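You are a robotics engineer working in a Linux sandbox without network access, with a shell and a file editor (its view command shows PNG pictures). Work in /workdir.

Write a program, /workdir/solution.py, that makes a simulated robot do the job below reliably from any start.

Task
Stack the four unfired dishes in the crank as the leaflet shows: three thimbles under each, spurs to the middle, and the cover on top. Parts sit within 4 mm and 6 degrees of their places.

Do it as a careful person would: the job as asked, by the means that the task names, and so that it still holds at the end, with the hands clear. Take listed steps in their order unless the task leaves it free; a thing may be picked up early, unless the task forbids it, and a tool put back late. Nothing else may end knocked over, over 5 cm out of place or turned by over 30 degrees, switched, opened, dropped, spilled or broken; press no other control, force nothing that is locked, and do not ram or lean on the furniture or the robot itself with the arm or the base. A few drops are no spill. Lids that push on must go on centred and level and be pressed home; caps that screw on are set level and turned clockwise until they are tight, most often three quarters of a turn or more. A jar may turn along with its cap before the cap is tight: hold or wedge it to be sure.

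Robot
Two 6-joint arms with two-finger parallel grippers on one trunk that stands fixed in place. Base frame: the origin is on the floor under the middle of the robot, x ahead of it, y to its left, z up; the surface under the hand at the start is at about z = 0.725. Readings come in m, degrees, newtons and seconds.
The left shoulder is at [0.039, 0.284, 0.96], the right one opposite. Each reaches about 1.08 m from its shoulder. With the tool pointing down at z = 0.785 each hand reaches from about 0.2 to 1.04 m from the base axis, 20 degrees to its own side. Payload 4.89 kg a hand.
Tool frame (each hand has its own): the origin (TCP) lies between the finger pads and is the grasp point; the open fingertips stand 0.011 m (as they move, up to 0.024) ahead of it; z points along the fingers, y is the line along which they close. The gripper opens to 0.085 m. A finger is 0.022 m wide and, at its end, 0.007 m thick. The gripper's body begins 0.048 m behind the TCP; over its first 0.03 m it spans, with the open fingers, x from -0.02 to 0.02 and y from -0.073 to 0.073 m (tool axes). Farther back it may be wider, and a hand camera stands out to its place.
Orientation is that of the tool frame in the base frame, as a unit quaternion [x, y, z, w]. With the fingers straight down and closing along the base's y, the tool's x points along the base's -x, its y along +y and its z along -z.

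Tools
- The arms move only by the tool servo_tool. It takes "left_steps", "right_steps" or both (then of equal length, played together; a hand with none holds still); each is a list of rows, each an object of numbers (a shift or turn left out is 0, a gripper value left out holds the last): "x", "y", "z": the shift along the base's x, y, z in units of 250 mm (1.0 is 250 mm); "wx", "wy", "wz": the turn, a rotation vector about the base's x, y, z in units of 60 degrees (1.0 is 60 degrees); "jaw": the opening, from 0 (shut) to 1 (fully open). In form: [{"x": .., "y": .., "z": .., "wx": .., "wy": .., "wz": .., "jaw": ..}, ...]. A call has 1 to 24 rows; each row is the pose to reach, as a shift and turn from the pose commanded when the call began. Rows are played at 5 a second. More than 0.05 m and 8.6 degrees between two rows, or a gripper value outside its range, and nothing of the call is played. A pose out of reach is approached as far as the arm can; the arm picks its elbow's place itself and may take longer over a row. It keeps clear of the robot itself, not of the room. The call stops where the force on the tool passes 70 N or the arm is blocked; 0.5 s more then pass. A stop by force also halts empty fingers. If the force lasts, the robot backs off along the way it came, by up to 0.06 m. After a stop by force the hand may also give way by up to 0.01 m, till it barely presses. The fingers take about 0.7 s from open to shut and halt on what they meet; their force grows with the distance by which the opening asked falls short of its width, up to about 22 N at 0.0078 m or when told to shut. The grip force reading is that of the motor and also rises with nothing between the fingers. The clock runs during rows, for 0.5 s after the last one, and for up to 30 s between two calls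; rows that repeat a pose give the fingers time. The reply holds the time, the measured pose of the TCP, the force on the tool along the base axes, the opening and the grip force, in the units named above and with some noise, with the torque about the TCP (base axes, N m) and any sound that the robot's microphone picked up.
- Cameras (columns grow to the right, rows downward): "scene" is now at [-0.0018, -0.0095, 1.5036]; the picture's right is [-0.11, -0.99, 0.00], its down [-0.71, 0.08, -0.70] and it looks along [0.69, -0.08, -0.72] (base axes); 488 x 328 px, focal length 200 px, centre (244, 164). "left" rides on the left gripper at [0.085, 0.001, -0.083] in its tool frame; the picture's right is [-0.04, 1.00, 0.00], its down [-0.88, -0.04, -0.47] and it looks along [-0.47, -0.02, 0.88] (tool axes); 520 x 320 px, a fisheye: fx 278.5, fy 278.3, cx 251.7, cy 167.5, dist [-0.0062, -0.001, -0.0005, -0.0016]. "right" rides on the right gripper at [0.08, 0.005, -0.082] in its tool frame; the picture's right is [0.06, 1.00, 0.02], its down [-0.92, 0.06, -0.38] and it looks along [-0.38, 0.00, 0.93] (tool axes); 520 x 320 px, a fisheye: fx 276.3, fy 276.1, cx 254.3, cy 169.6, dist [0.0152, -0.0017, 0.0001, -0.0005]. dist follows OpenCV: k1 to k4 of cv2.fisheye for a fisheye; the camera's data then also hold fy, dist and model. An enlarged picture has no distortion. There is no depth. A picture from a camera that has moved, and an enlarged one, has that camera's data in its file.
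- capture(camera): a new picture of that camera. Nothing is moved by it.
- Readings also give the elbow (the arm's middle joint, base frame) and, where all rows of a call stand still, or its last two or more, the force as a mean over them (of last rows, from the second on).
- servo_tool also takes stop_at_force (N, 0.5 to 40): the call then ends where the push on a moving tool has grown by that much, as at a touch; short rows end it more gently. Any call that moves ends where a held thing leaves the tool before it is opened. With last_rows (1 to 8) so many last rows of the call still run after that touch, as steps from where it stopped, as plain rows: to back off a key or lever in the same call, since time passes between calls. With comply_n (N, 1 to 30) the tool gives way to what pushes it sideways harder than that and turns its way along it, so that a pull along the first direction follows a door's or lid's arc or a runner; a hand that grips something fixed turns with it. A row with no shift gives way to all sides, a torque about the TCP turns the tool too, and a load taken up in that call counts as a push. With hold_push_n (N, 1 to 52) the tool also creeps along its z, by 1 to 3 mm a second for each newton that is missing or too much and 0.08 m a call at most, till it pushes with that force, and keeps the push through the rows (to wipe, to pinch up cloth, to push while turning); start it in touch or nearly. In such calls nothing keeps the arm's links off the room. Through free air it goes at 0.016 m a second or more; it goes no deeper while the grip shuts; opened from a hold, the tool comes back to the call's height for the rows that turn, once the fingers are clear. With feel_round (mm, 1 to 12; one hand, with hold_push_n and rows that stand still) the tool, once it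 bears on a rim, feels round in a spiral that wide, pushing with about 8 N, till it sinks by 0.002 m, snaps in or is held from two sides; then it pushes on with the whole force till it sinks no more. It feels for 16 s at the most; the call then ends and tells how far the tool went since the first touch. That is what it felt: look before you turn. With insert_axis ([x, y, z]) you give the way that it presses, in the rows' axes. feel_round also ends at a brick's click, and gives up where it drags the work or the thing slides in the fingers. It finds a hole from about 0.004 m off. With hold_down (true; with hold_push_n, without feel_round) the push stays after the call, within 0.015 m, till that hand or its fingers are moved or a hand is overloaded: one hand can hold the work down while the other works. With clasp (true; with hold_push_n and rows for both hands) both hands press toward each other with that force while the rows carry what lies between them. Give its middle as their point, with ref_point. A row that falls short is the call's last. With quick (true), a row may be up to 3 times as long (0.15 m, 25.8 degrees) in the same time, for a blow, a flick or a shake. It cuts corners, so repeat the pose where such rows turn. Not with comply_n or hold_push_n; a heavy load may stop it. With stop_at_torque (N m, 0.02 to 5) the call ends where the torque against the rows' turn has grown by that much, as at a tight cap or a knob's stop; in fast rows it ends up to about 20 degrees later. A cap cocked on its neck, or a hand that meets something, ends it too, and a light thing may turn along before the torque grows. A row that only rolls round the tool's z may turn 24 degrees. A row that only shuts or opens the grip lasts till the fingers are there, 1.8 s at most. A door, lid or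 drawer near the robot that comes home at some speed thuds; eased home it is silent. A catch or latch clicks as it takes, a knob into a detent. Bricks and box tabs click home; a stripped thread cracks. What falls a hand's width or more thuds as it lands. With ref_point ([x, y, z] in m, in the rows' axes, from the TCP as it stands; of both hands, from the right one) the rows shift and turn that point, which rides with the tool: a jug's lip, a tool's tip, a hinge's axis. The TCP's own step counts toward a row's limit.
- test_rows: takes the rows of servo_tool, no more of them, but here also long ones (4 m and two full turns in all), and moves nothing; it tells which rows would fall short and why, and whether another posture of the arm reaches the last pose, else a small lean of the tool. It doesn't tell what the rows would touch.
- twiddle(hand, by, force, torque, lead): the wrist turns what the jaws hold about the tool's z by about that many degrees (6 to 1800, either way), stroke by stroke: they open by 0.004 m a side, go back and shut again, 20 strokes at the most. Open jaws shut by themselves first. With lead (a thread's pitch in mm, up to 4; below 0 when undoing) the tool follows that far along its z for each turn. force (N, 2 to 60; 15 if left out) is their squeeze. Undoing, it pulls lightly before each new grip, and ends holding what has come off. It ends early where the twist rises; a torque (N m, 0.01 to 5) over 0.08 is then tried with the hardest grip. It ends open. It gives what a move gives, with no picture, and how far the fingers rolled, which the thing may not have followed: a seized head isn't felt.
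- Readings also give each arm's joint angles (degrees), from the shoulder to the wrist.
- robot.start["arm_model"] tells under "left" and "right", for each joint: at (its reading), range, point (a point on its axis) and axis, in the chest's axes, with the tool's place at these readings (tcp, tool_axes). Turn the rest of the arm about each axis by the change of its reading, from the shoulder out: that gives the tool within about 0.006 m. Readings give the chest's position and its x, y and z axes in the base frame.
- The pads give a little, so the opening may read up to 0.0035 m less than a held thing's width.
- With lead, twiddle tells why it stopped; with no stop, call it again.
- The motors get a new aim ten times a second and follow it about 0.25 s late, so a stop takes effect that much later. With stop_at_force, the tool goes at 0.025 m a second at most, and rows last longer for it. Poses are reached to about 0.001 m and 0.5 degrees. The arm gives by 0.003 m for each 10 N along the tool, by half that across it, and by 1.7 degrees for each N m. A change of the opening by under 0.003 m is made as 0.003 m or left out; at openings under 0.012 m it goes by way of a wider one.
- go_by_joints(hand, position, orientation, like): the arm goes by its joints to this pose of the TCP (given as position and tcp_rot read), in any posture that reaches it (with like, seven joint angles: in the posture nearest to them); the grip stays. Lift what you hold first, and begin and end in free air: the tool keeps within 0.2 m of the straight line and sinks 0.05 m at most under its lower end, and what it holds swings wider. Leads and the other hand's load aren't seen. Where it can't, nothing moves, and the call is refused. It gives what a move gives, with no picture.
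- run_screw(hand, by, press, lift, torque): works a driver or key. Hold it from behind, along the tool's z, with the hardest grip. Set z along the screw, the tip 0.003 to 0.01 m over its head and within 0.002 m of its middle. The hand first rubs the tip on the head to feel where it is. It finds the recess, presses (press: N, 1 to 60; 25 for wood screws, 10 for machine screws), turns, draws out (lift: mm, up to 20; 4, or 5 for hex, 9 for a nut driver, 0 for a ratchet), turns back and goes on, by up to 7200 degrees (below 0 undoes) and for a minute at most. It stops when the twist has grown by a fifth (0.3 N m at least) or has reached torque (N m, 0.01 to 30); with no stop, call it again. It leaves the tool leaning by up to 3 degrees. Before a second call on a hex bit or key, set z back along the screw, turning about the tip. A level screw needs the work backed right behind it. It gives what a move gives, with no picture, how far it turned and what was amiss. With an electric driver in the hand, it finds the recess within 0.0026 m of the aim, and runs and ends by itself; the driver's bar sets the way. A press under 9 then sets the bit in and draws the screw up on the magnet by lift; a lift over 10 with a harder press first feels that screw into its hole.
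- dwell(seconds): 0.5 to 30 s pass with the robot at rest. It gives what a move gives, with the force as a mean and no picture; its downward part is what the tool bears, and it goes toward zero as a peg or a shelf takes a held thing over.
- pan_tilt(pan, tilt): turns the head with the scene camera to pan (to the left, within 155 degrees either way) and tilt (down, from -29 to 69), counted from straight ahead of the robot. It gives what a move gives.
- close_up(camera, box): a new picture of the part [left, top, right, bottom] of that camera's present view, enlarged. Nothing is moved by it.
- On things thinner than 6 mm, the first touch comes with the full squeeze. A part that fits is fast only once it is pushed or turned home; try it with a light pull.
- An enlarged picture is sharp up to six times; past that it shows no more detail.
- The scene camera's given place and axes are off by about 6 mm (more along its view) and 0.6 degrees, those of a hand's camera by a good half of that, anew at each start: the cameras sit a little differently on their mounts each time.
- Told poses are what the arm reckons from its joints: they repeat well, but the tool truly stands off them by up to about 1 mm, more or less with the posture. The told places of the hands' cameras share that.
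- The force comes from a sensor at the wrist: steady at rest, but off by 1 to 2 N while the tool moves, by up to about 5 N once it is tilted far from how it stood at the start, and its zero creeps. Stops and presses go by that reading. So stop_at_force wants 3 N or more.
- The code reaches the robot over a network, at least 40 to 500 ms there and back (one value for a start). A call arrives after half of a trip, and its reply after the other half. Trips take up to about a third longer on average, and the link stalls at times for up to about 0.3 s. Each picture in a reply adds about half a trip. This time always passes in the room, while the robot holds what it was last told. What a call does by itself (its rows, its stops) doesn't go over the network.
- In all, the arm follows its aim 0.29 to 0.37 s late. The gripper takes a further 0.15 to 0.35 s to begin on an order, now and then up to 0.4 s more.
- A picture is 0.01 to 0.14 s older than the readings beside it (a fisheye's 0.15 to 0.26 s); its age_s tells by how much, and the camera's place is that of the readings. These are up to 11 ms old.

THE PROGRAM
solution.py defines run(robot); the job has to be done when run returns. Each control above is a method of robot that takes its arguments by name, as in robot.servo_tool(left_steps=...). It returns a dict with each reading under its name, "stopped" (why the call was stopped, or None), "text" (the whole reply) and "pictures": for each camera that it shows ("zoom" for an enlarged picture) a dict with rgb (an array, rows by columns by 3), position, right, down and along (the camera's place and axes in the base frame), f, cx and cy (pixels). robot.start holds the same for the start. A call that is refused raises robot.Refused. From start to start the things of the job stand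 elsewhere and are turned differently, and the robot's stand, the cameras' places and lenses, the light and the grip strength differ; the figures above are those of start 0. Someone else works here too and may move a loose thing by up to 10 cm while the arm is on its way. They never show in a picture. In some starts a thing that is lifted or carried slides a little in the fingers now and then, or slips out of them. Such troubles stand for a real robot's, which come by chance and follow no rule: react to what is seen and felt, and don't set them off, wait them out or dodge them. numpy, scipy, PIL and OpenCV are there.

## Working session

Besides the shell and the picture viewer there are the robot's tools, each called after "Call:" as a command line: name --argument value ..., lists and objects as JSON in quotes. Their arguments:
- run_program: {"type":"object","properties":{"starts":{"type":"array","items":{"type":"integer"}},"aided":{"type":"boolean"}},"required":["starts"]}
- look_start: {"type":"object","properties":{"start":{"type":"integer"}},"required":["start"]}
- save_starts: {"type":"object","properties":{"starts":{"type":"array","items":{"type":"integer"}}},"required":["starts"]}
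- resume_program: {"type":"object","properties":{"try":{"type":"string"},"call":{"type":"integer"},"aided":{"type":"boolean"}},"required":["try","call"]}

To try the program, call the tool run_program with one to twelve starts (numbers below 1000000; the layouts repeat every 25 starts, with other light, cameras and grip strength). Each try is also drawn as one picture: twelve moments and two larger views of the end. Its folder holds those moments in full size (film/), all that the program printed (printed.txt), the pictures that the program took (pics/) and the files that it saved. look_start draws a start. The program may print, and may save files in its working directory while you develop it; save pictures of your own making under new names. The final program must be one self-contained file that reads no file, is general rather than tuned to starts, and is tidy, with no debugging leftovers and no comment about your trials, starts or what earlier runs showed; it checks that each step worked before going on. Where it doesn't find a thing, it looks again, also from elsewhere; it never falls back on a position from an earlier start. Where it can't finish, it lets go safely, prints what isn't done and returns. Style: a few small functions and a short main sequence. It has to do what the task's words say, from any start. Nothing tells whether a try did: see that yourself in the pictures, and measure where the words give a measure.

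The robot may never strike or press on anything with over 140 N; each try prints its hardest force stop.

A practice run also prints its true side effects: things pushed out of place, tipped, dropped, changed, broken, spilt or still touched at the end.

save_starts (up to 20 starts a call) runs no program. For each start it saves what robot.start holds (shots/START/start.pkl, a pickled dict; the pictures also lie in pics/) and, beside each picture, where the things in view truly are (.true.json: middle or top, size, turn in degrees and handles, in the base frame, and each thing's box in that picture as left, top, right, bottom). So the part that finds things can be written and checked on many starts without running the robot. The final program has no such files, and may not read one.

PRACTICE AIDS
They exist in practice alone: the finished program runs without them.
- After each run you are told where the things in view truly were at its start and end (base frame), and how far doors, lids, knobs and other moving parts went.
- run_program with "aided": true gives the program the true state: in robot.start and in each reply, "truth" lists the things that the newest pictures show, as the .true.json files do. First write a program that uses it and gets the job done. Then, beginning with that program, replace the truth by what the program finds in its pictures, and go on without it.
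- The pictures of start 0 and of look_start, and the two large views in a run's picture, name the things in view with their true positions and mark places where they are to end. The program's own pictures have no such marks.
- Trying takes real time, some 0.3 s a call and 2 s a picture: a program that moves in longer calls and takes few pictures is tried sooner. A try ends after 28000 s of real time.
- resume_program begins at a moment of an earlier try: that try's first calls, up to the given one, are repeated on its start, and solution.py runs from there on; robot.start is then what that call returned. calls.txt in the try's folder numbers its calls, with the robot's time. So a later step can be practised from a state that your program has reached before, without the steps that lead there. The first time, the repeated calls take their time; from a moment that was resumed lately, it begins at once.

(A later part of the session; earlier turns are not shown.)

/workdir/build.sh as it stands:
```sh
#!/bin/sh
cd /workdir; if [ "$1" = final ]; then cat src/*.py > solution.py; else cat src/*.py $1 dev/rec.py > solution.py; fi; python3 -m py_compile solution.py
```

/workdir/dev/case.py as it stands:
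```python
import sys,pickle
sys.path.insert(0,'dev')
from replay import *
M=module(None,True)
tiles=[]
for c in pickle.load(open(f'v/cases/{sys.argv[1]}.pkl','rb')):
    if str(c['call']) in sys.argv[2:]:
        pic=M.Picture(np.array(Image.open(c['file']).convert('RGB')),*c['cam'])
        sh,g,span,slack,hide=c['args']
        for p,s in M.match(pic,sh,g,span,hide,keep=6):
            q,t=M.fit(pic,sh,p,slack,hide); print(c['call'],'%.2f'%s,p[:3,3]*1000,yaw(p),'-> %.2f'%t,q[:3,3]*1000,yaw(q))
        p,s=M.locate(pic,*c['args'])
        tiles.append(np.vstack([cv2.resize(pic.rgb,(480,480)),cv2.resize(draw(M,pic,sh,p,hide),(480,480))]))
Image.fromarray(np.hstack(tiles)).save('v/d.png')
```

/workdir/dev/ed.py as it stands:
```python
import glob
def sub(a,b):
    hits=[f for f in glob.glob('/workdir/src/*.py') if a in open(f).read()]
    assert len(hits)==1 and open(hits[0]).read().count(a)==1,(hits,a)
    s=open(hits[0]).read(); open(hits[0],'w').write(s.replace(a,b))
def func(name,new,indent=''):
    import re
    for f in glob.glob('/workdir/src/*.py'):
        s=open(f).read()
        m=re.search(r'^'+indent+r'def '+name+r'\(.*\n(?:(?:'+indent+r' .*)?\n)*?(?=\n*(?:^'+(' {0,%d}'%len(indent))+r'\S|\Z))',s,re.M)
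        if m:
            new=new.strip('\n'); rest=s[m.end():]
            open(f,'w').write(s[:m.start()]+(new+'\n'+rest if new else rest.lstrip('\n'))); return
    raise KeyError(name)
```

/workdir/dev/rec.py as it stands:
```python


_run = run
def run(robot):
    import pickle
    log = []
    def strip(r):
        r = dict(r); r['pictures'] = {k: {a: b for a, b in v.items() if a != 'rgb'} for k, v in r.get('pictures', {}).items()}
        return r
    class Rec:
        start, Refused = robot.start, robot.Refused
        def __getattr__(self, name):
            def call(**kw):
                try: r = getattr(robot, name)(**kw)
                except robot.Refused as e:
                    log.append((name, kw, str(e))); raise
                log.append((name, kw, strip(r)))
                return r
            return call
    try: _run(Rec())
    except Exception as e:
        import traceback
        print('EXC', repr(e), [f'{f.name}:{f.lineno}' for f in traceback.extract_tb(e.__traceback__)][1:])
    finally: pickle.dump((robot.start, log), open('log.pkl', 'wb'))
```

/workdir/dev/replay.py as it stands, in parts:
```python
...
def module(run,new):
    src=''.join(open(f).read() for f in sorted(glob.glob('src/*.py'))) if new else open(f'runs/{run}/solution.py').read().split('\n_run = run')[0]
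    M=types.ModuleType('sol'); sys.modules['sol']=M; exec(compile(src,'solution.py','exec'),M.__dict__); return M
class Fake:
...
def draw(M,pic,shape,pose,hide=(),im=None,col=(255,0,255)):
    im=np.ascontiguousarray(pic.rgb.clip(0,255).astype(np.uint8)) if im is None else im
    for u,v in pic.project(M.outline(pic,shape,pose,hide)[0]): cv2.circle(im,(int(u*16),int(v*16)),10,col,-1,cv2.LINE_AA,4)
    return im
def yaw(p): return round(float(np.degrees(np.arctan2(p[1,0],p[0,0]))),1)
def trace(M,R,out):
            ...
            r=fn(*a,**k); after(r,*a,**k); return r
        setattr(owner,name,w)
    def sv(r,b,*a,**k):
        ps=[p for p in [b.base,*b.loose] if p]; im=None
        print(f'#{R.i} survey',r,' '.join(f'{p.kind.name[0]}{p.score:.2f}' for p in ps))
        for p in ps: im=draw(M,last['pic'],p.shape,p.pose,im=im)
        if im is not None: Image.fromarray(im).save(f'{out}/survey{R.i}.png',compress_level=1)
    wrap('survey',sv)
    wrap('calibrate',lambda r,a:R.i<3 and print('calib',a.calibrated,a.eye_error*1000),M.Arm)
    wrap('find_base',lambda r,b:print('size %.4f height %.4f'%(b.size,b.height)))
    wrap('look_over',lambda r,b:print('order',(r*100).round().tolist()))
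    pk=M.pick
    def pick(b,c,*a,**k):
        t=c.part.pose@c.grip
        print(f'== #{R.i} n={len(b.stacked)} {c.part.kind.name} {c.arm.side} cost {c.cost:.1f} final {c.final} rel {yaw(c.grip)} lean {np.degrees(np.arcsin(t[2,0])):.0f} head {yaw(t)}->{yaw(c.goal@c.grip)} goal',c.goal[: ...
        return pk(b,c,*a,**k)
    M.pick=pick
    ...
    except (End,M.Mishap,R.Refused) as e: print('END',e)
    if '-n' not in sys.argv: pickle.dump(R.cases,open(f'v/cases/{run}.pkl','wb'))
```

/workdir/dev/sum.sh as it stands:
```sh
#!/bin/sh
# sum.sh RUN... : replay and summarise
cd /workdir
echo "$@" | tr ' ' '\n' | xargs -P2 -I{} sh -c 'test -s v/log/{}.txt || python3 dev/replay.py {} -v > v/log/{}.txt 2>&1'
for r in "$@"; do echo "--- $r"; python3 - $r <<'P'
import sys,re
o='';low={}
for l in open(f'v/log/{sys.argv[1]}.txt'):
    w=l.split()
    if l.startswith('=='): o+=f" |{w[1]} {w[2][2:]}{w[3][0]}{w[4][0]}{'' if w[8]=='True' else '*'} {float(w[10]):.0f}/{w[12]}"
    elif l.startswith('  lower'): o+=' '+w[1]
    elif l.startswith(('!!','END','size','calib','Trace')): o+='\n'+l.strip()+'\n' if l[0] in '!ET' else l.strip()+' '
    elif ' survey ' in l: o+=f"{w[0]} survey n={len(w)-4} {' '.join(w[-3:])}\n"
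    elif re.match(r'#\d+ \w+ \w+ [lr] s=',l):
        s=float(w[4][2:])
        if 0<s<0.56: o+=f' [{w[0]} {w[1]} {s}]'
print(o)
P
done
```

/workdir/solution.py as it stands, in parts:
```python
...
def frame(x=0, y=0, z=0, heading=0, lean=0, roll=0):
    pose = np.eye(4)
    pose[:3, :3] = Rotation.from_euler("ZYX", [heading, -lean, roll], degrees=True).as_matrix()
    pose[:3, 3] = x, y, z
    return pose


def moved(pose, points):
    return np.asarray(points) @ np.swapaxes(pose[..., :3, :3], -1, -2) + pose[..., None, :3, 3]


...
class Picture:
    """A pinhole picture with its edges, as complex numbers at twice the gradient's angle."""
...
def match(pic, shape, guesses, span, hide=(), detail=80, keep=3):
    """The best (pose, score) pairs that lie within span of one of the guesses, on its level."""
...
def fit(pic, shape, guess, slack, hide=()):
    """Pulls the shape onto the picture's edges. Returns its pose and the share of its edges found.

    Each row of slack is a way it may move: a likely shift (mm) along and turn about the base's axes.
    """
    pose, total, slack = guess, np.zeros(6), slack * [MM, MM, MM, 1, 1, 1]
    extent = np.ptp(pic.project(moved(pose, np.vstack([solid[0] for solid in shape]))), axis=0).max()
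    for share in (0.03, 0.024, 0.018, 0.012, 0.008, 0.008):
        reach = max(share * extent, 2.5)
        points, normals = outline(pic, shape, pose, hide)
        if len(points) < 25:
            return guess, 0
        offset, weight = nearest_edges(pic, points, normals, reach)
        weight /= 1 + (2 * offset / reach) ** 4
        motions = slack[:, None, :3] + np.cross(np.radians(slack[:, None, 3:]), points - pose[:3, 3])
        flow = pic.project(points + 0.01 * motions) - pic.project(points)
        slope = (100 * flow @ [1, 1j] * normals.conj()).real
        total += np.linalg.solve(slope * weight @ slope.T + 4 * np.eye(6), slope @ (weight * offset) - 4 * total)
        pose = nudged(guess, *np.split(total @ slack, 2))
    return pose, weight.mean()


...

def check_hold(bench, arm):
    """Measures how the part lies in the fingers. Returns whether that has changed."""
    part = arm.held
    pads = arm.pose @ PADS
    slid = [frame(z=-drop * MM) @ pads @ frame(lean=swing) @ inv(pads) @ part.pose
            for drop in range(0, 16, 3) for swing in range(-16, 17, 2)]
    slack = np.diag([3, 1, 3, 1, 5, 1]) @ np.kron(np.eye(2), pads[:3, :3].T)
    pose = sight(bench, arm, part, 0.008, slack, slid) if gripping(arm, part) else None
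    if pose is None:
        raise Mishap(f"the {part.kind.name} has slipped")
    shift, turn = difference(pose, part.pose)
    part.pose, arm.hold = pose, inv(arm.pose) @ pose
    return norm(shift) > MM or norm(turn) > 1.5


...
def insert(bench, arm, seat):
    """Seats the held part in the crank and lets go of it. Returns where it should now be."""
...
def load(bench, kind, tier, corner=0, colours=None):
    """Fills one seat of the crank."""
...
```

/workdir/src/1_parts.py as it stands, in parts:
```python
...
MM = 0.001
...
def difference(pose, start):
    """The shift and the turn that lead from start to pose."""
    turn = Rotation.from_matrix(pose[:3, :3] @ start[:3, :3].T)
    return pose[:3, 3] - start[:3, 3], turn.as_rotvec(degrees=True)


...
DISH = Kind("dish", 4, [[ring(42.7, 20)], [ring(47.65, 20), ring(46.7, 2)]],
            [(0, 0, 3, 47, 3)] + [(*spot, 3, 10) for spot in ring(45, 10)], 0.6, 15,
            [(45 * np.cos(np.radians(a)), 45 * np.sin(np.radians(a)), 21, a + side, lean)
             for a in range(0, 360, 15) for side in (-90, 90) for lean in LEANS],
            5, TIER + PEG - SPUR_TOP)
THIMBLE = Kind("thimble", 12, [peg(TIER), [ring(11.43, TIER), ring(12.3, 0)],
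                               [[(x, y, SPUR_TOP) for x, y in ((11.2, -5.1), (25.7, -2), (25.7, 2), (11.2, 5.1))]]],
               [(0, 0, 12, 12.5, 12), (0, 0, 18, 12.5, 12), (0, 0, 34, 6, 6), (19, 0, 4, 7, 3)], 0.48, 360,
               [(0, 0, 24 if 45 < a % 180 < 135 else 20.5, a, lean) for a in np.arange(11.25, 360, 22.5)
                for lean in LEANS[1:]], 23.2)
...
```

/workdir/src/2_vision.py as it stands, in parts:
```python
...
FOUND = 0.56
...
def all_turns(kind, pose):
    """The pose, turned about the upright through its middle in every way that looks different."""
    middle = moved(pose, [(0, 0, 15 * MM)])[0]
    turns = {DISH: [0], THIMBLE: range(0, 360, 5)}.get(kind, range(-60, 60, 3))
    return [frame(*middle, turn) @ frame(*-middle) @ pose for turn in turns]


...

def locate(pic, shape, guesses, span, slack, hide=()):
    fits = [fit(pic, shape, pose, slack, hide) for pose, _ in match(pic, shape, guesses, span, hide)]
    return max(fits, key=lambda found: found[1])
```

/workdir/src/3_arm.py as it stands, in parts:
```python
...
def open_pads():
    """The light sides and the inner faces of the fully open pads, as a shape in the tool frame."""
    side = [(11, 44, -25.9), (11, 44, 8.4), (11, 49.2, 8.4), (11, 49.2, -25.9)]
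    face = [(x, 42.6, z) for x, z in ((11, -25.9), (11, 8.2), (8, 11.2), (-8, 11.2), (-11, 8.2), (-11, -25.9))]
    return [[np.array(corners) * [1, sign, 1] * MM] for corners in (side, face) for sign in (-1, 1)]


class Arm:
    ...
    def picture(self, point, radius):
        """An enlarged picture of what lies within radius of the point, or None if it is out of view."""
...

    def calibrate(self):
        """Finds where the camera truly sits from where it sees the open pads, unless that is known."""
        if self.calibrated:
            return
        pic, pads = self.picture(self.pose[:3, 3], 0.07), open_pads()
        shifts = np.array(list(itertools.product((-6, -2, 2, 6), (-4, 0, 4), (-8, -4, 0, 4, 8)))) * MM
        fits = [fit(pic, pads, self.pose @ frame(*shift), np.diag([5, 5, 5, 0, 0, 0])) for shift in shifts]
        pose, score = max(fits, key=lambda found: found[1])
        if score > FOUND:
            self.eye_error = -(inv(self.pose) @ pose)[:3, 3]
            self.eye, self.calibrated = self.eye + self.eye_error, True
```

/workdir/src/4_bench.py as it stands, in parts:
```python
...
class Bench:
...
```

View /workdir/v/d.png

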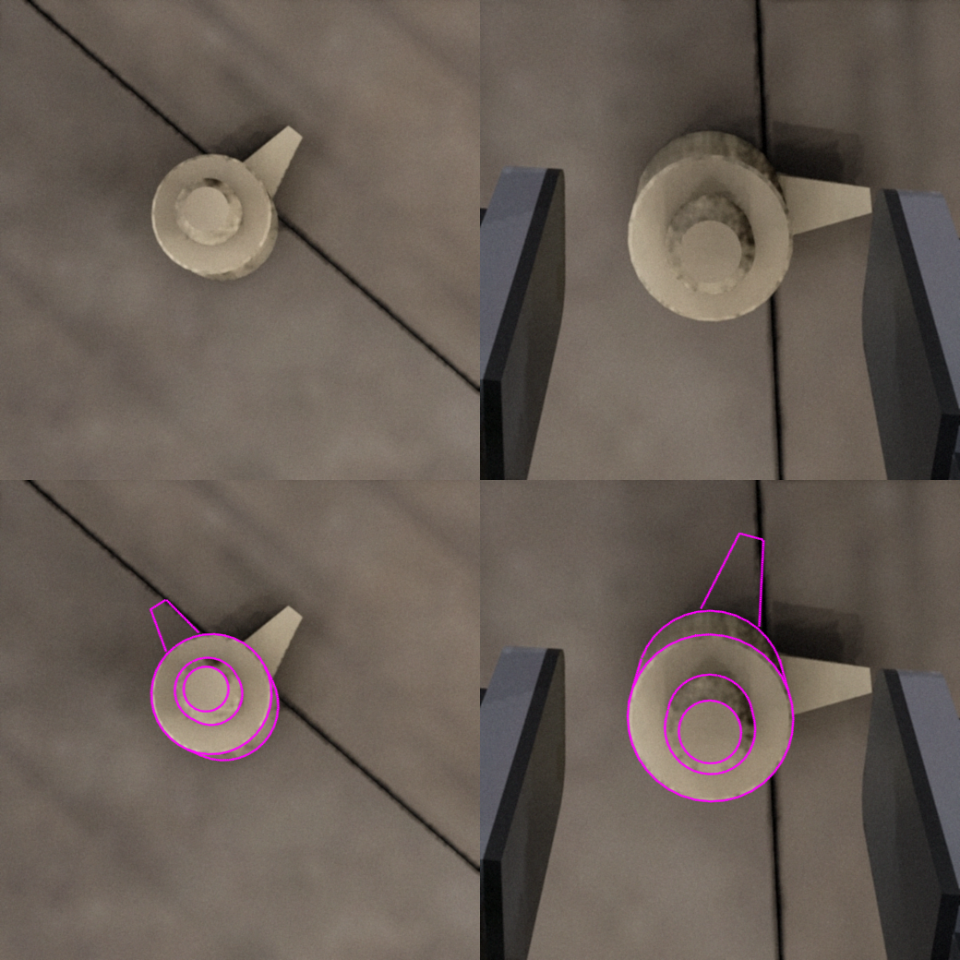

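```bash
cd /workdir && cat > dev/spur.py <<'E'
"""spur.py RUN... : margin of the right spur direction over the best wrong one"""
import sys,pickle
sys.path.insert(0,'dev')
from replay import *
np.set_printoptions(precision=2)
src=''.join(open(f).read() for f in sorted(glob.glob('src/*.py')))
def mod(s):
    M=types.ModuleType('sol'); sys.modules['sol']=M; exec(compile(s,'solution.py','exec'),M.__dict__); return M
old="(0.03, 0.024, 0.018, 0.012, 0.008, 0.008)"
Ms=[mod(src),mod(src.replace(old,"(0.04, 0.03, 0.024, 0.018, 0.012, 0.008, 0.008)"))]; M=Ms[0]
rng=np.random.default_rng(0); out={}
for run in sys.argv[1:]:
    for c in pickle.load(open(f'v/cases/{run}.pkl','rb')):
        if c['kind']!='thimble' or len(c['args'][1])<60 or c['who']=='check_hold' or c['score']<0.5: continue
        pic=M.Picture(np.array(Image.open(c['file']).convert('RGB')),*c['cam']); sh,g,span,slack,hide=c['args']
        q=M.moved(c['pose'],[(0,0,0.02)])[0]; t=min(c['truth'],key=lambda t:np.linalg.norm(t['centre']-q))
        if np.linalg.norm(t['centre']-q)>0.012: continue
        for step in (5,3):
            g=[M.frame(*c['pose'][:3,3]+[0.002,-0.001,0.001],t['yaw']+a+step/2) for a in range(-180,180,step)]
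            ms=M.match(pic,sh,g,0.008,hide,keep=4)
            for k,m in enumerate(Ms):
                fs=[(s,*m.fit(pic,sh,p,slack,hide)) for p,s in ms]; e=np.array([abs((yaw(p)-t['yaw']+180)%360-180) for _,p,_ in fs]); ok=e<8
                a,b=np.array([f[0] for f in fs]),np.array([f[2] for f in fs])
                r=[v[ok].max(initial=0)/v[~ok].max(initial=1e-3) for v in (a,b,a*b)]+[-e[(a*b).argmax()]]
                out.setdefault((step,k),[]).append(r)
for k,v in out.items(): print(k,len(v),'min',np.min(v,0),'5%',np.percentile(v,5,axis=0),'med',np.median(v,0))
E
python3 dev/spur.py 020_start3 020_start1 019_start12 > /tmp/a.txt & python3 dev/spur.py 020_start2 020_start10 019_start8 > /tmp/b.txt; wait; cat /tmp/a.txt /tmp/b.txt
```

```text
(5, 0) 80 min [   0.     0.     0.  -140.7] 5% [ 0.99  1.07  1.08 -0.6 ] med [ 1.08  1.14  1.24 -0.3 ]
(5, 1) 80 min [   0.     0.     0.  -140.6] 5% [ 0.99  1.07  1.08 -0.6 ] med [ 1.08  1.14  1.23 -0.3 ]
(3, 0) 80 min [ 0.99  1.05  1.06 -1.5 ] 5% [ 1.04  1.08  1.15 -0.6 ] med [ 1.15  1.13  1.32 -0.3 ]
(3, 1) 80 min [ 0.99  1.05  1.06 -1.5 ] 5% [ 1.04  1.08  1.15 -0.6 ] med [ 1.15  1.13  1.32 -0.3 ]
(5, 0) 76 min [  0.92   1.02   0.94 -41.9 ] 5% [ 1.01  1.07  1.11 -0.9 ] med [ 1.09  1.13  1.24 -0.4 ]
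(5, 1) 76 min [  0.92   1.02   0.94 -41.9 ] 5% [ 1.01  1.07  1.11 -0.9 ] med [ 1.09  1.12  1.24 -0.4 ]
(3, 0) 76 min [ 1.03  1.02  1.09 -1.2 ] 5% [ 1.07  1.07  1.16 -0.9 ] med [ 1.15  1.13  1.31 -0.4 ]
(3, 1) 76 min [ 1.03  1.02  1.09 -1.2 ] 5% [ 1.07  1.07  1.16 -0.9 ] med [ 1.15  1.13  1.3  -0.4 ]
```

```bash
cd /workdir && cat > /tmp/e.py <<'E'
import sys; sys.path.insert(0,'dev')
from ed import *
sub("turns = {DISH: [0], THIMBLE: range(0, 360, 5)}.get(kind, range(-60, 60, 3))","turns = [0] if kind is DISH else range(-kind.period // 2, kind.period // 2, 3)")
func('locate','''
def locate(pic, shape, guesses, span, slack, hide=()):
    """The shape's likeliest pose within span of the guesses, and the share of its edges found."""
    rough = match(pic, shape, guesses, span, hide)
    fits = [fit(pic, shape, pose, slack, hide) for pose, _ in rough]
    return fits[np.argmax([first[1] * second[1] for first, second in zip(rough, fits)])]
''')
func('calibrate','''
    def calibrate(self):
        """Finds where the camera truly sits from where it sees the open pads, unless that is known."""
        if self.calibrated:
            return
        pic, guesses = self.picture(self.pose[:3, 3], 0.07), [frame(z=z * MM) @ self.pose for z in range(-20, 21)]
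        pose, score = locate(pic, open_pads(), guesses, 0.016, np.diag([5, 5, 5, 0, 0, 0]))
        if score > FOUND:
            self.eye_error = -(inv(self.pose) @ pose)[:3, 3]
            self.eye, self.calibrated = self.eye + self.eye_error, True
''','    ')
E
python3 /tmp/e.py; cat > dev/cal.py <<'E'
"""cal.py RUN... : calibration fits"""
import sys,pickle,itertools
sys.path.insert(0,'dev')
from replay import *
M=module(None,True); tiles=[]
for run in sys.argv[1:]:
    R=Fake(run); b=M.Bench(R)
    for a in b.arms:
        pic,pads=a.picture(a.pose[:3,3],0.07),M.open_pads(); g=[M.frame(z=z*1e-3)@a.pose for z in range(-20,21)]
        E=lambda p:-(np.linalg.inv(a.pose)@p)[:3,3]*1000
        p,s=M.locate(pic,pads,g,0.016,np.diag([5,5,5,0,0,0]))
        q,t=M.fit(pic,pads,p,np.diag([5,5,5,1,1,1]))
        print(run,a.side,'%.2f'%s,E(p),*['%.1f %s'%(s,E(p)) for p,s in M.match(pic,pads,g,0.016,keep=2)],'free %.2f'%t,E(q),M.difference(q,p)[1],a.opening,a.eye*1000)
        tiles.append((s,draw(M,pic,pads,p)))
tiles.sort(key=lambda t:t[0]); Image.fromarray(tiles[0][1]).save('v/d.png')
E
python3 dev/cal.py 018_start0 019_start8 019_start12 019_start10 020_start10 020_start1 020_start2 020_start3
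```

```text
018_start0 left 0.78 [ 4.  -0.   1.9] 6.7 [ 3.6 -0.4  2. ] 6.4 [ 4.4 -0.4  9. ] free 0.79 [ 4.  -0.1  1.9] [-0.1 -0.1 -0.2] 0.0853 [ 84.9   1.6 -83.7]
018_start0 right 0.78 [-4.1  2.2  1. ] 6.3 [-4.4  2.   1. ] 6.1 [-5.2  2.8  8. ] free 0.80 [-4.1  2.   1.1] [ 0.   0.2 -0.4] 0.0853 [ 81.    4.2 -81. ]
019_start8 left 0.83 [-2.   0.5  3.5] 6.7 [-2.8  0.4  4. ] 6.5 [-2.8  0.4 10. ] free 0.82 [-2.   0.5  3.5] [ 0.1  0.1 -0.2] 0.0852 [ 84.6  -2.8 -85.9]
019_start8 right 0.76 [-4.3  0.9  7. ] 6.8 [-5.2  1.2  7. ] 6.4 [-5.2  1.2 14. ] free 0.77 [-4.3  0.8  7.1] [ 0.   0.4 -0.3] 0.0852 [ 79.5   3.4 -83.8]
019_start12 left 0.79 [3.9 1.9 2.9] 6.4 [3.6 2.  4. ] 5.9 [3.6 2.  7. ] free 0.80 [3.9 1.9 2.8] [-0.3 -0.2 -0.2] 0.0852 [ 81.2   5.2 -85.6]
019_start12 right 0.74 [ 3.7 -2.8 -6.5] 5.3 [ 3.6 -2.8 -6. ] 5.0 [ 3.6 -2.8 -0. ] free 0.74 [ 3.6 -2.7 -6.5] [0.  0.2 0.2] 0.0852 [ 75.5  -4.  -79.1]
019_start10 left 0.73 [-4.2 -1.5 11. ] 6.7 [-6. -2. 11.] 6.3 [-6. -2. 19.] free 0.75 [-4.2 -1.7 10.7] [-0.1  0.3 -0.5] 0.0851 [ 75.2   4.2 -82.6]
019_start10 right 0.75 [-3.5 -1.9 -1. ] 5.9 [-3.6 -2.  -1. ] 5.7 [-3.6 -2.   6. ] free 0.77 [-3.6 -1.8 -1.1] [-0.2  0.5  0.1] 0.0851 [ 84.2   2.6 -83.1]
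020_start10 left 0.73 [-4.2 -1.6 11. ] 6.6 [-5.2 -2.  12. ] 6.4 [-6. -2. 19.] free 0.75 [-4.2 -1.8 10.7] [-0.1  0.3 -0.5] 0.0851 [ 75.2   4.2 -82.6]
020_start10 right 0.75 [-3.5 -1.9 -1. ] 5.9 [-3.6 -2.  -1. ] 5.7 [-3.6 -2.   6. ] free 0.77 [-3.6 -1.8 -1.1] [-0.2  0.5  0.1] 0.0851 [ 84.2   2.6 -83.1]
020_start1 left 0.76 [-5.  -0.9 -1. ] 6.1 [-6.  -1.2  6. ] 6.0 [-6.  -1.2 -2. ] free 0.77 [-5.  -0.8 -1. ] [ 0.2 -0.1  0.3] 0.0853 [ 80.5  -0.1 -80.6]
020_start1 right 0.67 [-2.5  1.3  3.3] 6.5 [-2.8  1.2  4. ] 6.3 [-3.6  1.2 10. ] free 0.69 [-2.5  1.4  3.4] [-0.3 -0.   0.2] 0.0853 [ 84.7  -4.3 -81.5]
020_start2 left 0.79 [-0.8 -0.3  0.5] 5.9 [-1.2 -0.4  1. ] 5.6 [-1.2 -0.4  8. ] free 0.79 [-0.8 -0.3  0.4] [-0.   0.1  0. ] 0.0851 [ 82.6  -1.1 -80.6]
020_start2 right 0.89 [0.8 1.9 2.6] 6.6 [0.4 2.  3. ] 6.4 [0.4 2.  5. ] free 0.89 [0.9 1.8 2.6] [-0.  -0.  -0.2] 0.0851 [ 80.8   1.9 -83.9]
020_start3 left 0.79 [-0.  -1.3 -0.5] 6.0 [-0.4 -1.2  0. ] 5.8 [-0.4 -1.2  7. ] free 0.78 [-0.1 -1.3 -0.5] [0.1 0.5 0.2] 0.0853 [ 82.4  -3.9 -82.4]
020_start3 right 0.75 [-4.  -1.   1.6] 6.1 [-4.4 -1.2  1. ] 6.0 [-4.4 -1.2  3. ] free 0.76 [-4.  -1.1  1.6] [-0.4  0.2 -0.2] 0.0853 [ 77.9  -1.1 -82.9]
```

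```bash
cd /workdir && python3 - <<'E'
s=open('dev/rec.py').read()
s=s.replace("    log = []\n","""    log = []
    rng = np.random.default_rng(); st = dict(at=None, n=0)
    def servo(**kw):
        key = 'left_steps' if 'left_steps' in kw else 'right_steps'; rows = kw[key]
        if rows[0].get('jaw') == 0:
            st['at'] = None
            if st['n'] < 8 and rng.random() < globals().get('INJECT', 0): st['at'] = int(rng.integers(3, 30))
        elif rows[0].get('jaw') or 'stop_at_force' in kw: st['at'] = None
        elif st['at'] is not None:
            k = st['at']; st['at'] -= len(rows)
            if st['at'] < 0:
                st['at'] = None; st['n'] += 1
                rows = [dict(r) for r in rows[:k + 4]]; rows[k]['jaw'] = 0.5
                robot.servo_tool(**{key: rows}); r = dict(robot.servo_tool(**{key: [{'jaw': 0}] * 4}))
                r['stopped'] = 'test drop'; r['text'] += '\\nTEST DROP'
                return r
        return robot.servo_tool(**kw)
""").replace("try: r = getattr(robot, name)(**kw)","try: r = (servo if name == 'servo_tool' else getattr(robot, name))(**kw)")
open('dev/rec.py','w').write(s)
open('dev/inject.py','w').write("\nINJECT = 0.45\n")
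E
./build.sh dev/inject.py; tail -50 solution.py | head -12
```

```text
            for corner in range(3):
                load(bench, THIMBLE, tier, corner)
            load(bench, DISH, tier, colours=colours[tier:])
        load(bench, COVER, DISH.count)
    except (Mishap, robot.Refused) as trouble:
        done = [part.kind for part in bench.stacked]
        print(f"Not done, {trouble}. Left to stack:", {k.name: k.count - done.count(k) for k in LOOSE_KINDS})
    finish(bench)

INJECT = 0.45
```

Call:
run_program --starts '[4,5,6]' --aided true

```text
start 4: the program ran to its end; ended at 1154 s after 420 calls; force stops 0; side effects: none; picture: runs/021_start4/film.png
truly, at the start (base frame, m): crank base middle [0.879, 0.122, 0.734], turned 89.0 degrees; kiln thimble middle [0.638, 0.295, 0.743], turned 68.0 degrees; kiln thimble middle [0.808, -0.196, 0.743], turned 2.0 degrees; kiln thimble middle [0.631, 0.223, 0.743], turned 128.0 degrees; unfired dish middle [0.829, 0.569, 0.733], turned 19.0 degrees; kiln thimble middle [0.713, -0.193, 0.743], turned 75.0 degrees; kiln thimble middle [0.612, 0.409, 0.743], turned -11.0 degrees; kiln thimble middle [0.664, -0.02, 0.743], turned 61.0 degrees; unfired dish middle [0.954, -0.024, 0.733], turned 44.0 degrees; kiln thimble middle [0.587, 0.309, 0.743], turned -90.0 degrees; kiln thimble middle [0.92, -0.295, 0.743], turned 64.0 degrees; kiln thimble middle [0.763, 0.432, 0.743], turned 19.0 degrees; unfired dish middle [0.86, 0.292, 0.733], turned -79.0 degrees; kiln thimble middle [0.799, -0.332, 0.743], turned 49.0 degrees; kiln thimble middle [0.739, 0.269, 0.743], turned -70.0 degrees; kiln thimble middle [0.734, -0.049, 0.743], turned -91.0 degrees
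truly, at the end (base frame, m): crank base middle [0.879, 0.122, 0.734], turned 89.0 degrees; kiln thimble middle [0.638, 0.295, 0.743], turned 68.0 degrees; kiln thimble middle [0.808, -0.196, 0.743], turned 2.0 degrees; kiln thimble middle [0.631, 0.223, 0.743], turned 128.0 degrees; unfired dish middle [0.829, 0.569, 0.733], turned 19.0 degrees; kiln thimble middle [0.713, -0.193, 0.743], turned 75.0 degrees; kiln thimble middle [0.612, 0.409, 0.743], turned -11.0 degrees; kiln thimble middle [0.664, -0.02, 0.743], turned 61.0 degrees; unfired dish middle [0.954, -0.024, 0.733], turned 44.0 degrees; kiln thimble middle [0.587, 0.309, 0.743], turned -90.0 degrees; kiln thimble middle [0.877, -0.208, 0.732], turned 63.0 degrees; kiln thimble middle [0.763, 0.432, 0.743], turned 19.0 degrees; unfired dish middle [0.86, 0.292, 0.733], turned -79.0 degrees; kiln thimble middle [0.799, -0.332, 0.743], turned 49.0 degrees; kiln thimble middle [0.739, 0.269, 0.743], turned -70.0 degrees; kiln thimble middle [0.734, -0.049, 0.743], turned -91.0 degrees
the right hand did not get there: test drop; looking again
the thimble is not where it was; looking again
the thimble is not where it was; looking again
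the thimble is not where it was; looking again
the thimble is not where it was; looking again
the thimble is not where it was; looking again
the thimble is not where it was; looking again
the thimble is not where it was; looking again
the thimble is not where it was; looking again
the thimble is not where it was; looking again
Not done, a thimble could not be stacked. Left to stack: {'cover': 1, 'dish': 4, 'thimble': 12}

start 5: the program ran to its end; ended at 1781 s after 609 calls; force stops 0; side effects: thimble was dropped, not set down; picture: runs/021_start5/film.png
truly, at the start (base frame, m): crank base middle [0.817, 0.135, 0.732], turned -82.0 degrees; kiln thimble middle [0.709, 0.305, 0.741], turned 166.0 degrees; kiln thimble middle [0.611, 0.287, 0.741], turned 17.0 degrees; kiln thimble middle [0.744, 0.337, 0.741], turned -169.0 degrees; unfired dish middle [0.862, -0.019, 0.731], turned -65.0 degrees; kiln thimble middle [0.811, -0.273, 0.741], turned -50.0 degrees; kiln thimble middle [0.77, 0.243, 0.741], turned 168.0 degrees; kiln thimble middle [0.62, -0.106, 0.741], turned -61.0 degrees; unfired dish middle [0.689, 0.515, 0.731], turned 143.0 degrees; kiln thimble middle [0.728, 0.377, 0.741], turned -29.0 degrees; kiln thimble middle [0.94, 0.103, 0.741], turned 43.0 degrees; kiln thimble middle [0.621, -0.006, 0.741], turned -80.0 degrees; unfired dish middle [0.835, -0.17, 0.731], turned 141.0 degrees; kiln thimble middle [0.695, -0.011, 0.741], turned -90.0 degrees; kiln thimble middle [0.644, 0.398, 0.741], turned -138.0 degrees; kiln thimble middle [0.713, -0.258, 0.741], turned 40.0 degrees
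truly, at the end (base frame, m): crank base middle [0.817, 0.135, 0.732], turned -82.0 degrees; kiln thimble middle [0.706, 0.307, 0.741], turned 166.0 degrees; kiln thimble middle [0.611, 0.287, 0.741], turned 17.0 degrees; kiln thimble middle [0.744, 0.337, 0.741], turned -169.0 degrees; unfired dish middle [0.803, 0.134, 0.752], turned -55.0 degrees; kiln thimble middle [0.858, 0.141, 0.755], turned -171.0 degrees; kiln thimble middle [0.766, 0.176, 0.756], turned -51.0 degrees; kiln thimble middle [0.62, -0.106, 0.741], turned -61.0 degrees; unfired dish middle [0.768, 0.211, 0.768], turned 123.0 degrees; kiln thimble middle [0.693, 0.276, 0.73], turned 142.0 degrees; kiln thimble middle [0.781, 0.08, 0.755], turned 69.0 degrees; kiln thimble middle [0.766, 0.172, 0.787], turned -52.0 degrees; unfired dish middle [0.835, -0.17, 0.731], turned 141.0 degrees; kiln thimble middle [0.858, 0.141, 0.787], turned -171.0 degrees; kiln thimble middle [0.629, 0.351, 0.73], turned -134.0 degrees; kiln thimble middle [0.781, 0.08, 0.787], turned 68.0 degrees
the left hand did not get there: test drop; looking again
the left hand did not get there: stopped in row 7 (left hand): the held thing left the tool; the commanded pose is now the measured one; looking again
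the left hand did not get there: test drop; looking again
the left hand did not get there: test drop; looking again
the dish is not where it was; looking again
the dish is not where it was; looking again
the dish is not where it was; looking again
the next part is not to be seen, or no hand can get at it; looking again
the next part is not to be seen, or no hand can get at it; looking again
the dish is not where it was; looking again
the next part is not to be seen, or no hand can get at it; looking again
the next part is not to be seen, or no hand can get at it; looking again
the next part is not to be seen, or no hand can get at it; looking again
Not done, a dish could not be stacked. Left to stack: {'cover': 1, 'dish': 3, 'thimble': 6}

start 6: the program ran to its end; ended at 985 s after 363 calls; force stops 0; side effects: none; picture: runs/021_start6/film.png
truly, at the start (base frame, m): crank base middle [0.818, -0.163, 0.727], turned -5.0 degrees; kiln thimble middle [0.579, -0.074, 0.736], turned -70.0 degrees; kiln thimble middle [0.671, -0.471, 0.736], turned 160.0 degrees; kiln thimble middle [0.676, -0.098, 0.736], turned -43.0 degrees; unfired dish middle [0.764, -0.372, 0.726], turned 55.0 degrees; kiln thimble middle [0.874, -0.598, 0.736], turned 36.0 degrees; kiln thimble middle [0.811, 0.09, 0.736], turned -165.0 degrees; kiln thimble middle [0.657, -0.398, 0.736], turned 141.0 degrees; unfired dish middle [0.705, 0.079, 0.726], turned -95.0 degrees; kiln thimble middle [0.671, 0.214, 0.736], turned -38.0 degrees; kiln thimble middle [0.577, -0.553, 0.736], turned -95.0 degrees; kiln thimble middle [0.942, 0.029, 0.736], turned -120.0 degrees; unfired dish middle [0.842, 0.241, 0.726], turned 83.0 degrees; kiln thimble middle [0.909,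 -0.537, 0.736], turned -119.0 degrees; kiln thimble middle [0.772, -0.003, 0.736], turned -136.0 degrees; kiln thimble middle [0.63, -0.513, 0.736], turned -170.0 degrees
truly, at the end (base frame, m): crank base middle [0.818, -0.163, 0.727], turned -5.0 degrees; kiln thimble middle [0.579, -0.074, 0.736], turned -70.0 degrees; kiln thimble middle [0.671, -0.471, 0.736], turned 160.0 degrees; kiln thimble middle [0.676, -0.098, 0.736], turned -43.0 degrees; unfired dish middle [0.764, -0.372, 0.726], turned 55.0 degrees; kiln thimble middle [0.862, -0.212, 0.75], turned 145.0 degrees; kiln thimble middle [0.904, -0.126, 0.725], turned 31.0 degrees; kiln thimble middle [0.657, -0.398, 0.736], turned 141.0 degrees; unfired dish middle [0.705, 0.079, 0.726], turned -95.0 degrees; kiln thimble middle [0.671, 0.214, 0.736], turned -38.0 degrees; kiln thimble middle [0.577, -0.553, 0.736], turned -95.0 degrees; kiln thimble middle [0.942, 0.029, 0.736], turned -120.0 degrees; unfired dish middle [0.842, 0.241, 0.726], turned 83.0 degrees; kiln thimble middle [0.765, -0.159, 0.74], turned -72.0 degrees; kiln thimble middle [0.772, -0.003, 0.736], turned -136.0 degrees; kiln thimble middle [0.63, -0.513, 0.736], turned -170.0 degrees
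the right hand did not get there: test drop; looking again
the right hand did not get there: test drop; looking again
the thimble is not where it was; looking again
the thimble is not where it was; looking again
the thimble is not where it was; looking again
the thimble is not where it was; looking again
the thimble is not where it was; looking again
the thimble is not where it was; looking again
the thimble is not where it was; looking again
the thimble is not where it was; looking again
the thimble is not where it was; looking again
Not done, a thimble could not be stacked. Left to stack: {'cover': 1, 'dish': 4, 'thimble': 11}
```

```bash
cd /workdir; timeout 560 dev/sum.sh 021_start4 021_start6
```

```text
--- 021_start4
calib True [0.5 0.7 8.1] calib True [-4.3  1.9  0.5] size 1.0391 height 0.7231 #44 survey n=17 t0.74 t0.73 d0.72
 |#48 0tr -124/35
!! #54 MISHAP the right hand did not get there: test drop
size 1.0426 height 0.7222 #91 survey n=17 t0.74 t0.72 d0.69
 |#95 0tr* 0/-44 [#97 pick 0.14]
!! #97 MISHAP the thimble is not where it was
size 1.0387 height 0.7232 #132 survey n=17 t0.75 t0.75 d0.73
 |#135 0tr* 0/-43 [#137 pick 0.14]
!! #137 MISHAP the thimble is not where it was
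size 1.0412 height 0.7225 #172 survey n=17 t0.74 d0.72 t0.71
 |#175 0tr* 0/-33 [#177 pick 0.17]
!! #177 MISHAP the thimble is not where it was
size 1.0390 height 0.7232 #212 survey n=17 t0.75 t0.74 d0.72
 |#215 0tr* 0/-43 [#217 pick 0.15]
!! #217 MISHAP the thimble is not where it was
size 1.0404 height 0.7228 #252 survey n=17 t0.74 t0.74 d0.71
 |#255 0tr* 0/-42 [#257 pick 0.14]
!! #257 MISHAP the thimble is not where it was
size 1.0410 height 0.7225 #292 survey n=17 t0.75 d0.72 t0.72
 |#295 0tr* 0/-41 [#297 pick 0.14]
!! #297 MISHAP the thimble is not where it was
size 1.0402 height 0.7228 #332 survey n=17 t0.72 d0.71 t0.71
 |#335 0tr* 0/-43 [#337 pick 0.14]
!! #337 MISHAP the thimble is not where it was
size 1.0409 height 0.7226 #372 survey n=17 t0.75 t0.75 d0.73
 |#375 0tr* 0/-43 [#377 pick 0.13]
!! #377 MISHAP the thimble is not where it was
size 1.0393 height 0.7232 #412 survey n=17 t0.75 t0.75 d0.71
 |#415 0tr* 0/-44 [#417 pick 0.13]
!! #417 MISHAP the thimble is not where it was

!! #417 MISHAP a thimble could not be stacked

--- 021_start6
calib True [-4.5  2.6  3.7] calib True [ 1.1 -0.1  1.5] size 1.0242 height 0.7148 #50 survey n=17 t0.65 t0.63 t0.60
 |#55 0tr 169/25
!! #61 MISHAP the right hand did not get there: test drop
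size 1.0234 height 0.7151 #106 survey n=17 t0.65 t0.64 t0.60
 |#109 0tr -34/25 0.2 |#128 1tr 146/25
!! #137 MISHAP the right hand did not get there: test drop
#160 survey n=16 t0.64 t0.64 t0.59
 |#163 1tl* 0/-38 [#165 pick 0.16]
!! #165 MISHAP the thimble is not where it was
#184 survey n=16 t0.65 t0.65 t0.60
 |#187 1tl* 0/-40 [#189 pick 0.16]
!! #189 MISHAP the thimble is not where it was
#208 survey n=16 t0.65 t0.63 t0.59
 |#211 1tl* 0/-40 [#213 pick 0.18]
!! #213 MISHAP the thimble is not where it was
#232 survey n=16 t0.65 t0.63 t0.60
 |#235 1tl* 0/-41 [#237 pick 0.16]
!! #237 MISHAP the thimble is not where it was
#256 survey n=16 t0.65 t0.64 t0.60
 |#265 1tr* 0/-24 [#267 pick 0.18]
!! #267 MISHAP the thimble is not where it was
#285 survey n=16 t0.65 t0.65 t0.60
 |#288 1tr* 0/-24 [#290 pick 0.11]
!! #290 MISHAP the thimble is not where it was
#308 survey n=16 t0.64 t0.64 t0.59
 |#311 1tr* 0/-24 [#313 pick 0.15]
!! #313 MISHAP the thimble is not where it was
#331 survey n=16 t0.65 t0.65 t0.60
 |#334 1tr* 0/-24 [#336 pick 0.15]
!! #336 MISHAP the thimble is not where it was
#354 survey n=16 t0.65 t0.65 t0.59
 |#357 1tr* 0/-24 [#359 pick 0.15]
!! #359 MISHAP the thimble is not where it was

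!! #359 MISHAP a thimble could not be stacked
```

```bash
cd /workdir && sed -n '/^#91 /,/^!! #97/p' v/log/021_start4.txt | cut -c1-200; sed -n '/^#160 /,/^!! #165/p' v/log/021_start6.txt | cut -c1-200; python3 dev/case.py 021_start4 95 97 175 177 | head -12; python3 - <<'E'
import pickle
s,l=pickle.load(open('/workdir/runs/021_start4/log.pkl','rb'))
print([t for t in l[94][2]['truth'] if t['tilt']>5])
s,l=pickle.load(open('/workdir/runs/021_start6/log.pkl','rb'))
print([t for t in l[162][2]['truth'] if t['tilt']>5])
E
(nohup dev/sum.sh 021_start5 > /tmp/s5.txt 2>&1 &)
```

```text
#91 survey None b0.83 d0.86 d0.83 d0.82 t0.80 t0.80 t0.80 t0.78 t0.77 t0.76 t0.76 c0.75 t0.74 t0.74 t0.74 t0.74 t0.72 d0.69
  #92 t=262.3 r [ 481.3 -546.3  980.1] F [-0.3, -0.5, -0.2] w 0.0852 
  #93 t=268.0 r [ 732.9 -322.2  979.9] F [0.2, -0.9, -0.8] w 0.0852 
  #94 t=271.8 r [ 861.3 -236.3  804.5] F [-0.1, -0.4, -1.2] w 0.0852 
#95 look_at thimble r s=0.75 [ 893.1 -222.3  735.8] -29.1 d [-1.3 -1.1  1.3] [-1.8 -3.  -0.2]
== #95 n=0 thimble right cost 24.7 final False rel 0.0 lean -44 head 152.9->30.0 goal [ 760.  -260.   722.2] 30.0
  #96 t=281.4 r [ 864.6 -207.   788.7] F [-0.4, 0.6, 0.9] w 0.036 
#97 pick thimble r s=0.14 [ 888.7 -218.2  735.8] -29.2 d [-4.4  4.1  0.1] [ 0.   0.  -0.1]
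!! #97 MISHAP the thimble is not where it was
#160 survey None b0.73 t0.82 d0.89 d0.86 d0.85 d0.80 t0.77 t0.76 t0.73 c0.73 t0.70 t0.68 t0.68 t0.67 t0.64 t0.64 t0.59
  #161 t=435.0 l [560.5 222.9 980.2] F [-0.8, 0.9, 0.3] w 0.085 
  #162 t=439.9 l [734.  -82.9 819. ] F [-0.2, 0.0, 1.0] w 0.085 
#163 look_at thimble l s=0.67 [ 781.5 -143.9  746.3] 19.4 d [ 0.5  2.4 -1.3] [ 0.5 -1.3 -0.5]
== #163 n=1 thimble left cost 24.3 final False rel 0.0 lean -38 head -162.0->-150.0 goal [600.   20.  715.1] -150.0
  #164 t=450.5 l [ 752.2 -154.1  800.2] F [0.4, 0.5, 0.8] w 0.0355 
#165 pick thimble l s=0.16 [ 777.3 -139.3  746. ] 19.7 d [-4.2  4.6 -0.3] [ 0.  -0.   0.3]
!! #165 MISHAP the thimble is not where it was
95 5.75 [ 893.1 -222.   734.4] -26.6 -> 0.75 [ 893.1 -222.3  735.8] -29.5
95 4.89 [ 894.6 -222.   728.4] -26.6 -> 0.73 [ 893.4 -222.1  734.1] -4.7
95 3.65 [ 895.1 -221.5  722.4] -26.6 -> 0.55 [ 894.3 -221.8  724.2] -38.9
95 3.49 [ 892.  -223.   740.4] -26.6 -> 0.70 [ 893.1 -222.4  736.7] -34.6
95 2.54 [ 895.9 -213.1  734.4] -11.6 -> 0.32 [ 896.2 -213.3  734.8] -17.5
95 2.50 [ 891.8 -221.8  746.4] -23.6 -> 0.47 [ 891.9 -222.6  746.3] -22.1
97 0.00 [ 888.9 -218.1  735.8] -29.1 -> 0.14 [ 888.7 -218.2  735.8] -29.2
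97 0.00 [ 889.3 -218.1  735.8] -29.1 -> 0.13 [ 889.9 -218.7  735.4] -29.6
97 0.00 [ 889.7 -218.1  735.8] -29.1 -> 0.12 [ 889.3 -218.2  736. ] -29.6
97 0.00 [ 890.1 -218.1  735.8] -29.1 -> 0.12 [ 890.  -218.2  735.8] -29.8
97 0.00 [ 890.5 -218.1  735.8] -29.1 -> 0.14 [ 891.  -218.6  735.6] -29.7
97 0.00 [ 891.  -218.1  735.8] -29.1 -> 0.14 [ 891.4 -218.6  735.5] -29.5
[{'name': 'kiln thimble', 'centre': [0.877, -0.208, 0.732], 'size': [0.039, 0.026, 0.041], 'yaw': 63.0, 'tilt': 92, 'foot_top_z': [0.712, 0.752]}]
[{'name': 'kiln thimble', 'centre': [0.904, -0.126, 0.725], 'size': [0.039, 0.025, 0.041], 'yaw': 31.0, 'tilt': 92, 'foot_top_z': [0.705, 0.745]}, {'name': 'kiln thimble', 'centre': [0.765, -0.159, 0.74], 'size': [0.039, 0.025, 0.041], 'yaw': -72.0, 'tilt': 92, 'foot_top_z': [0.723, 0.757]}]
```

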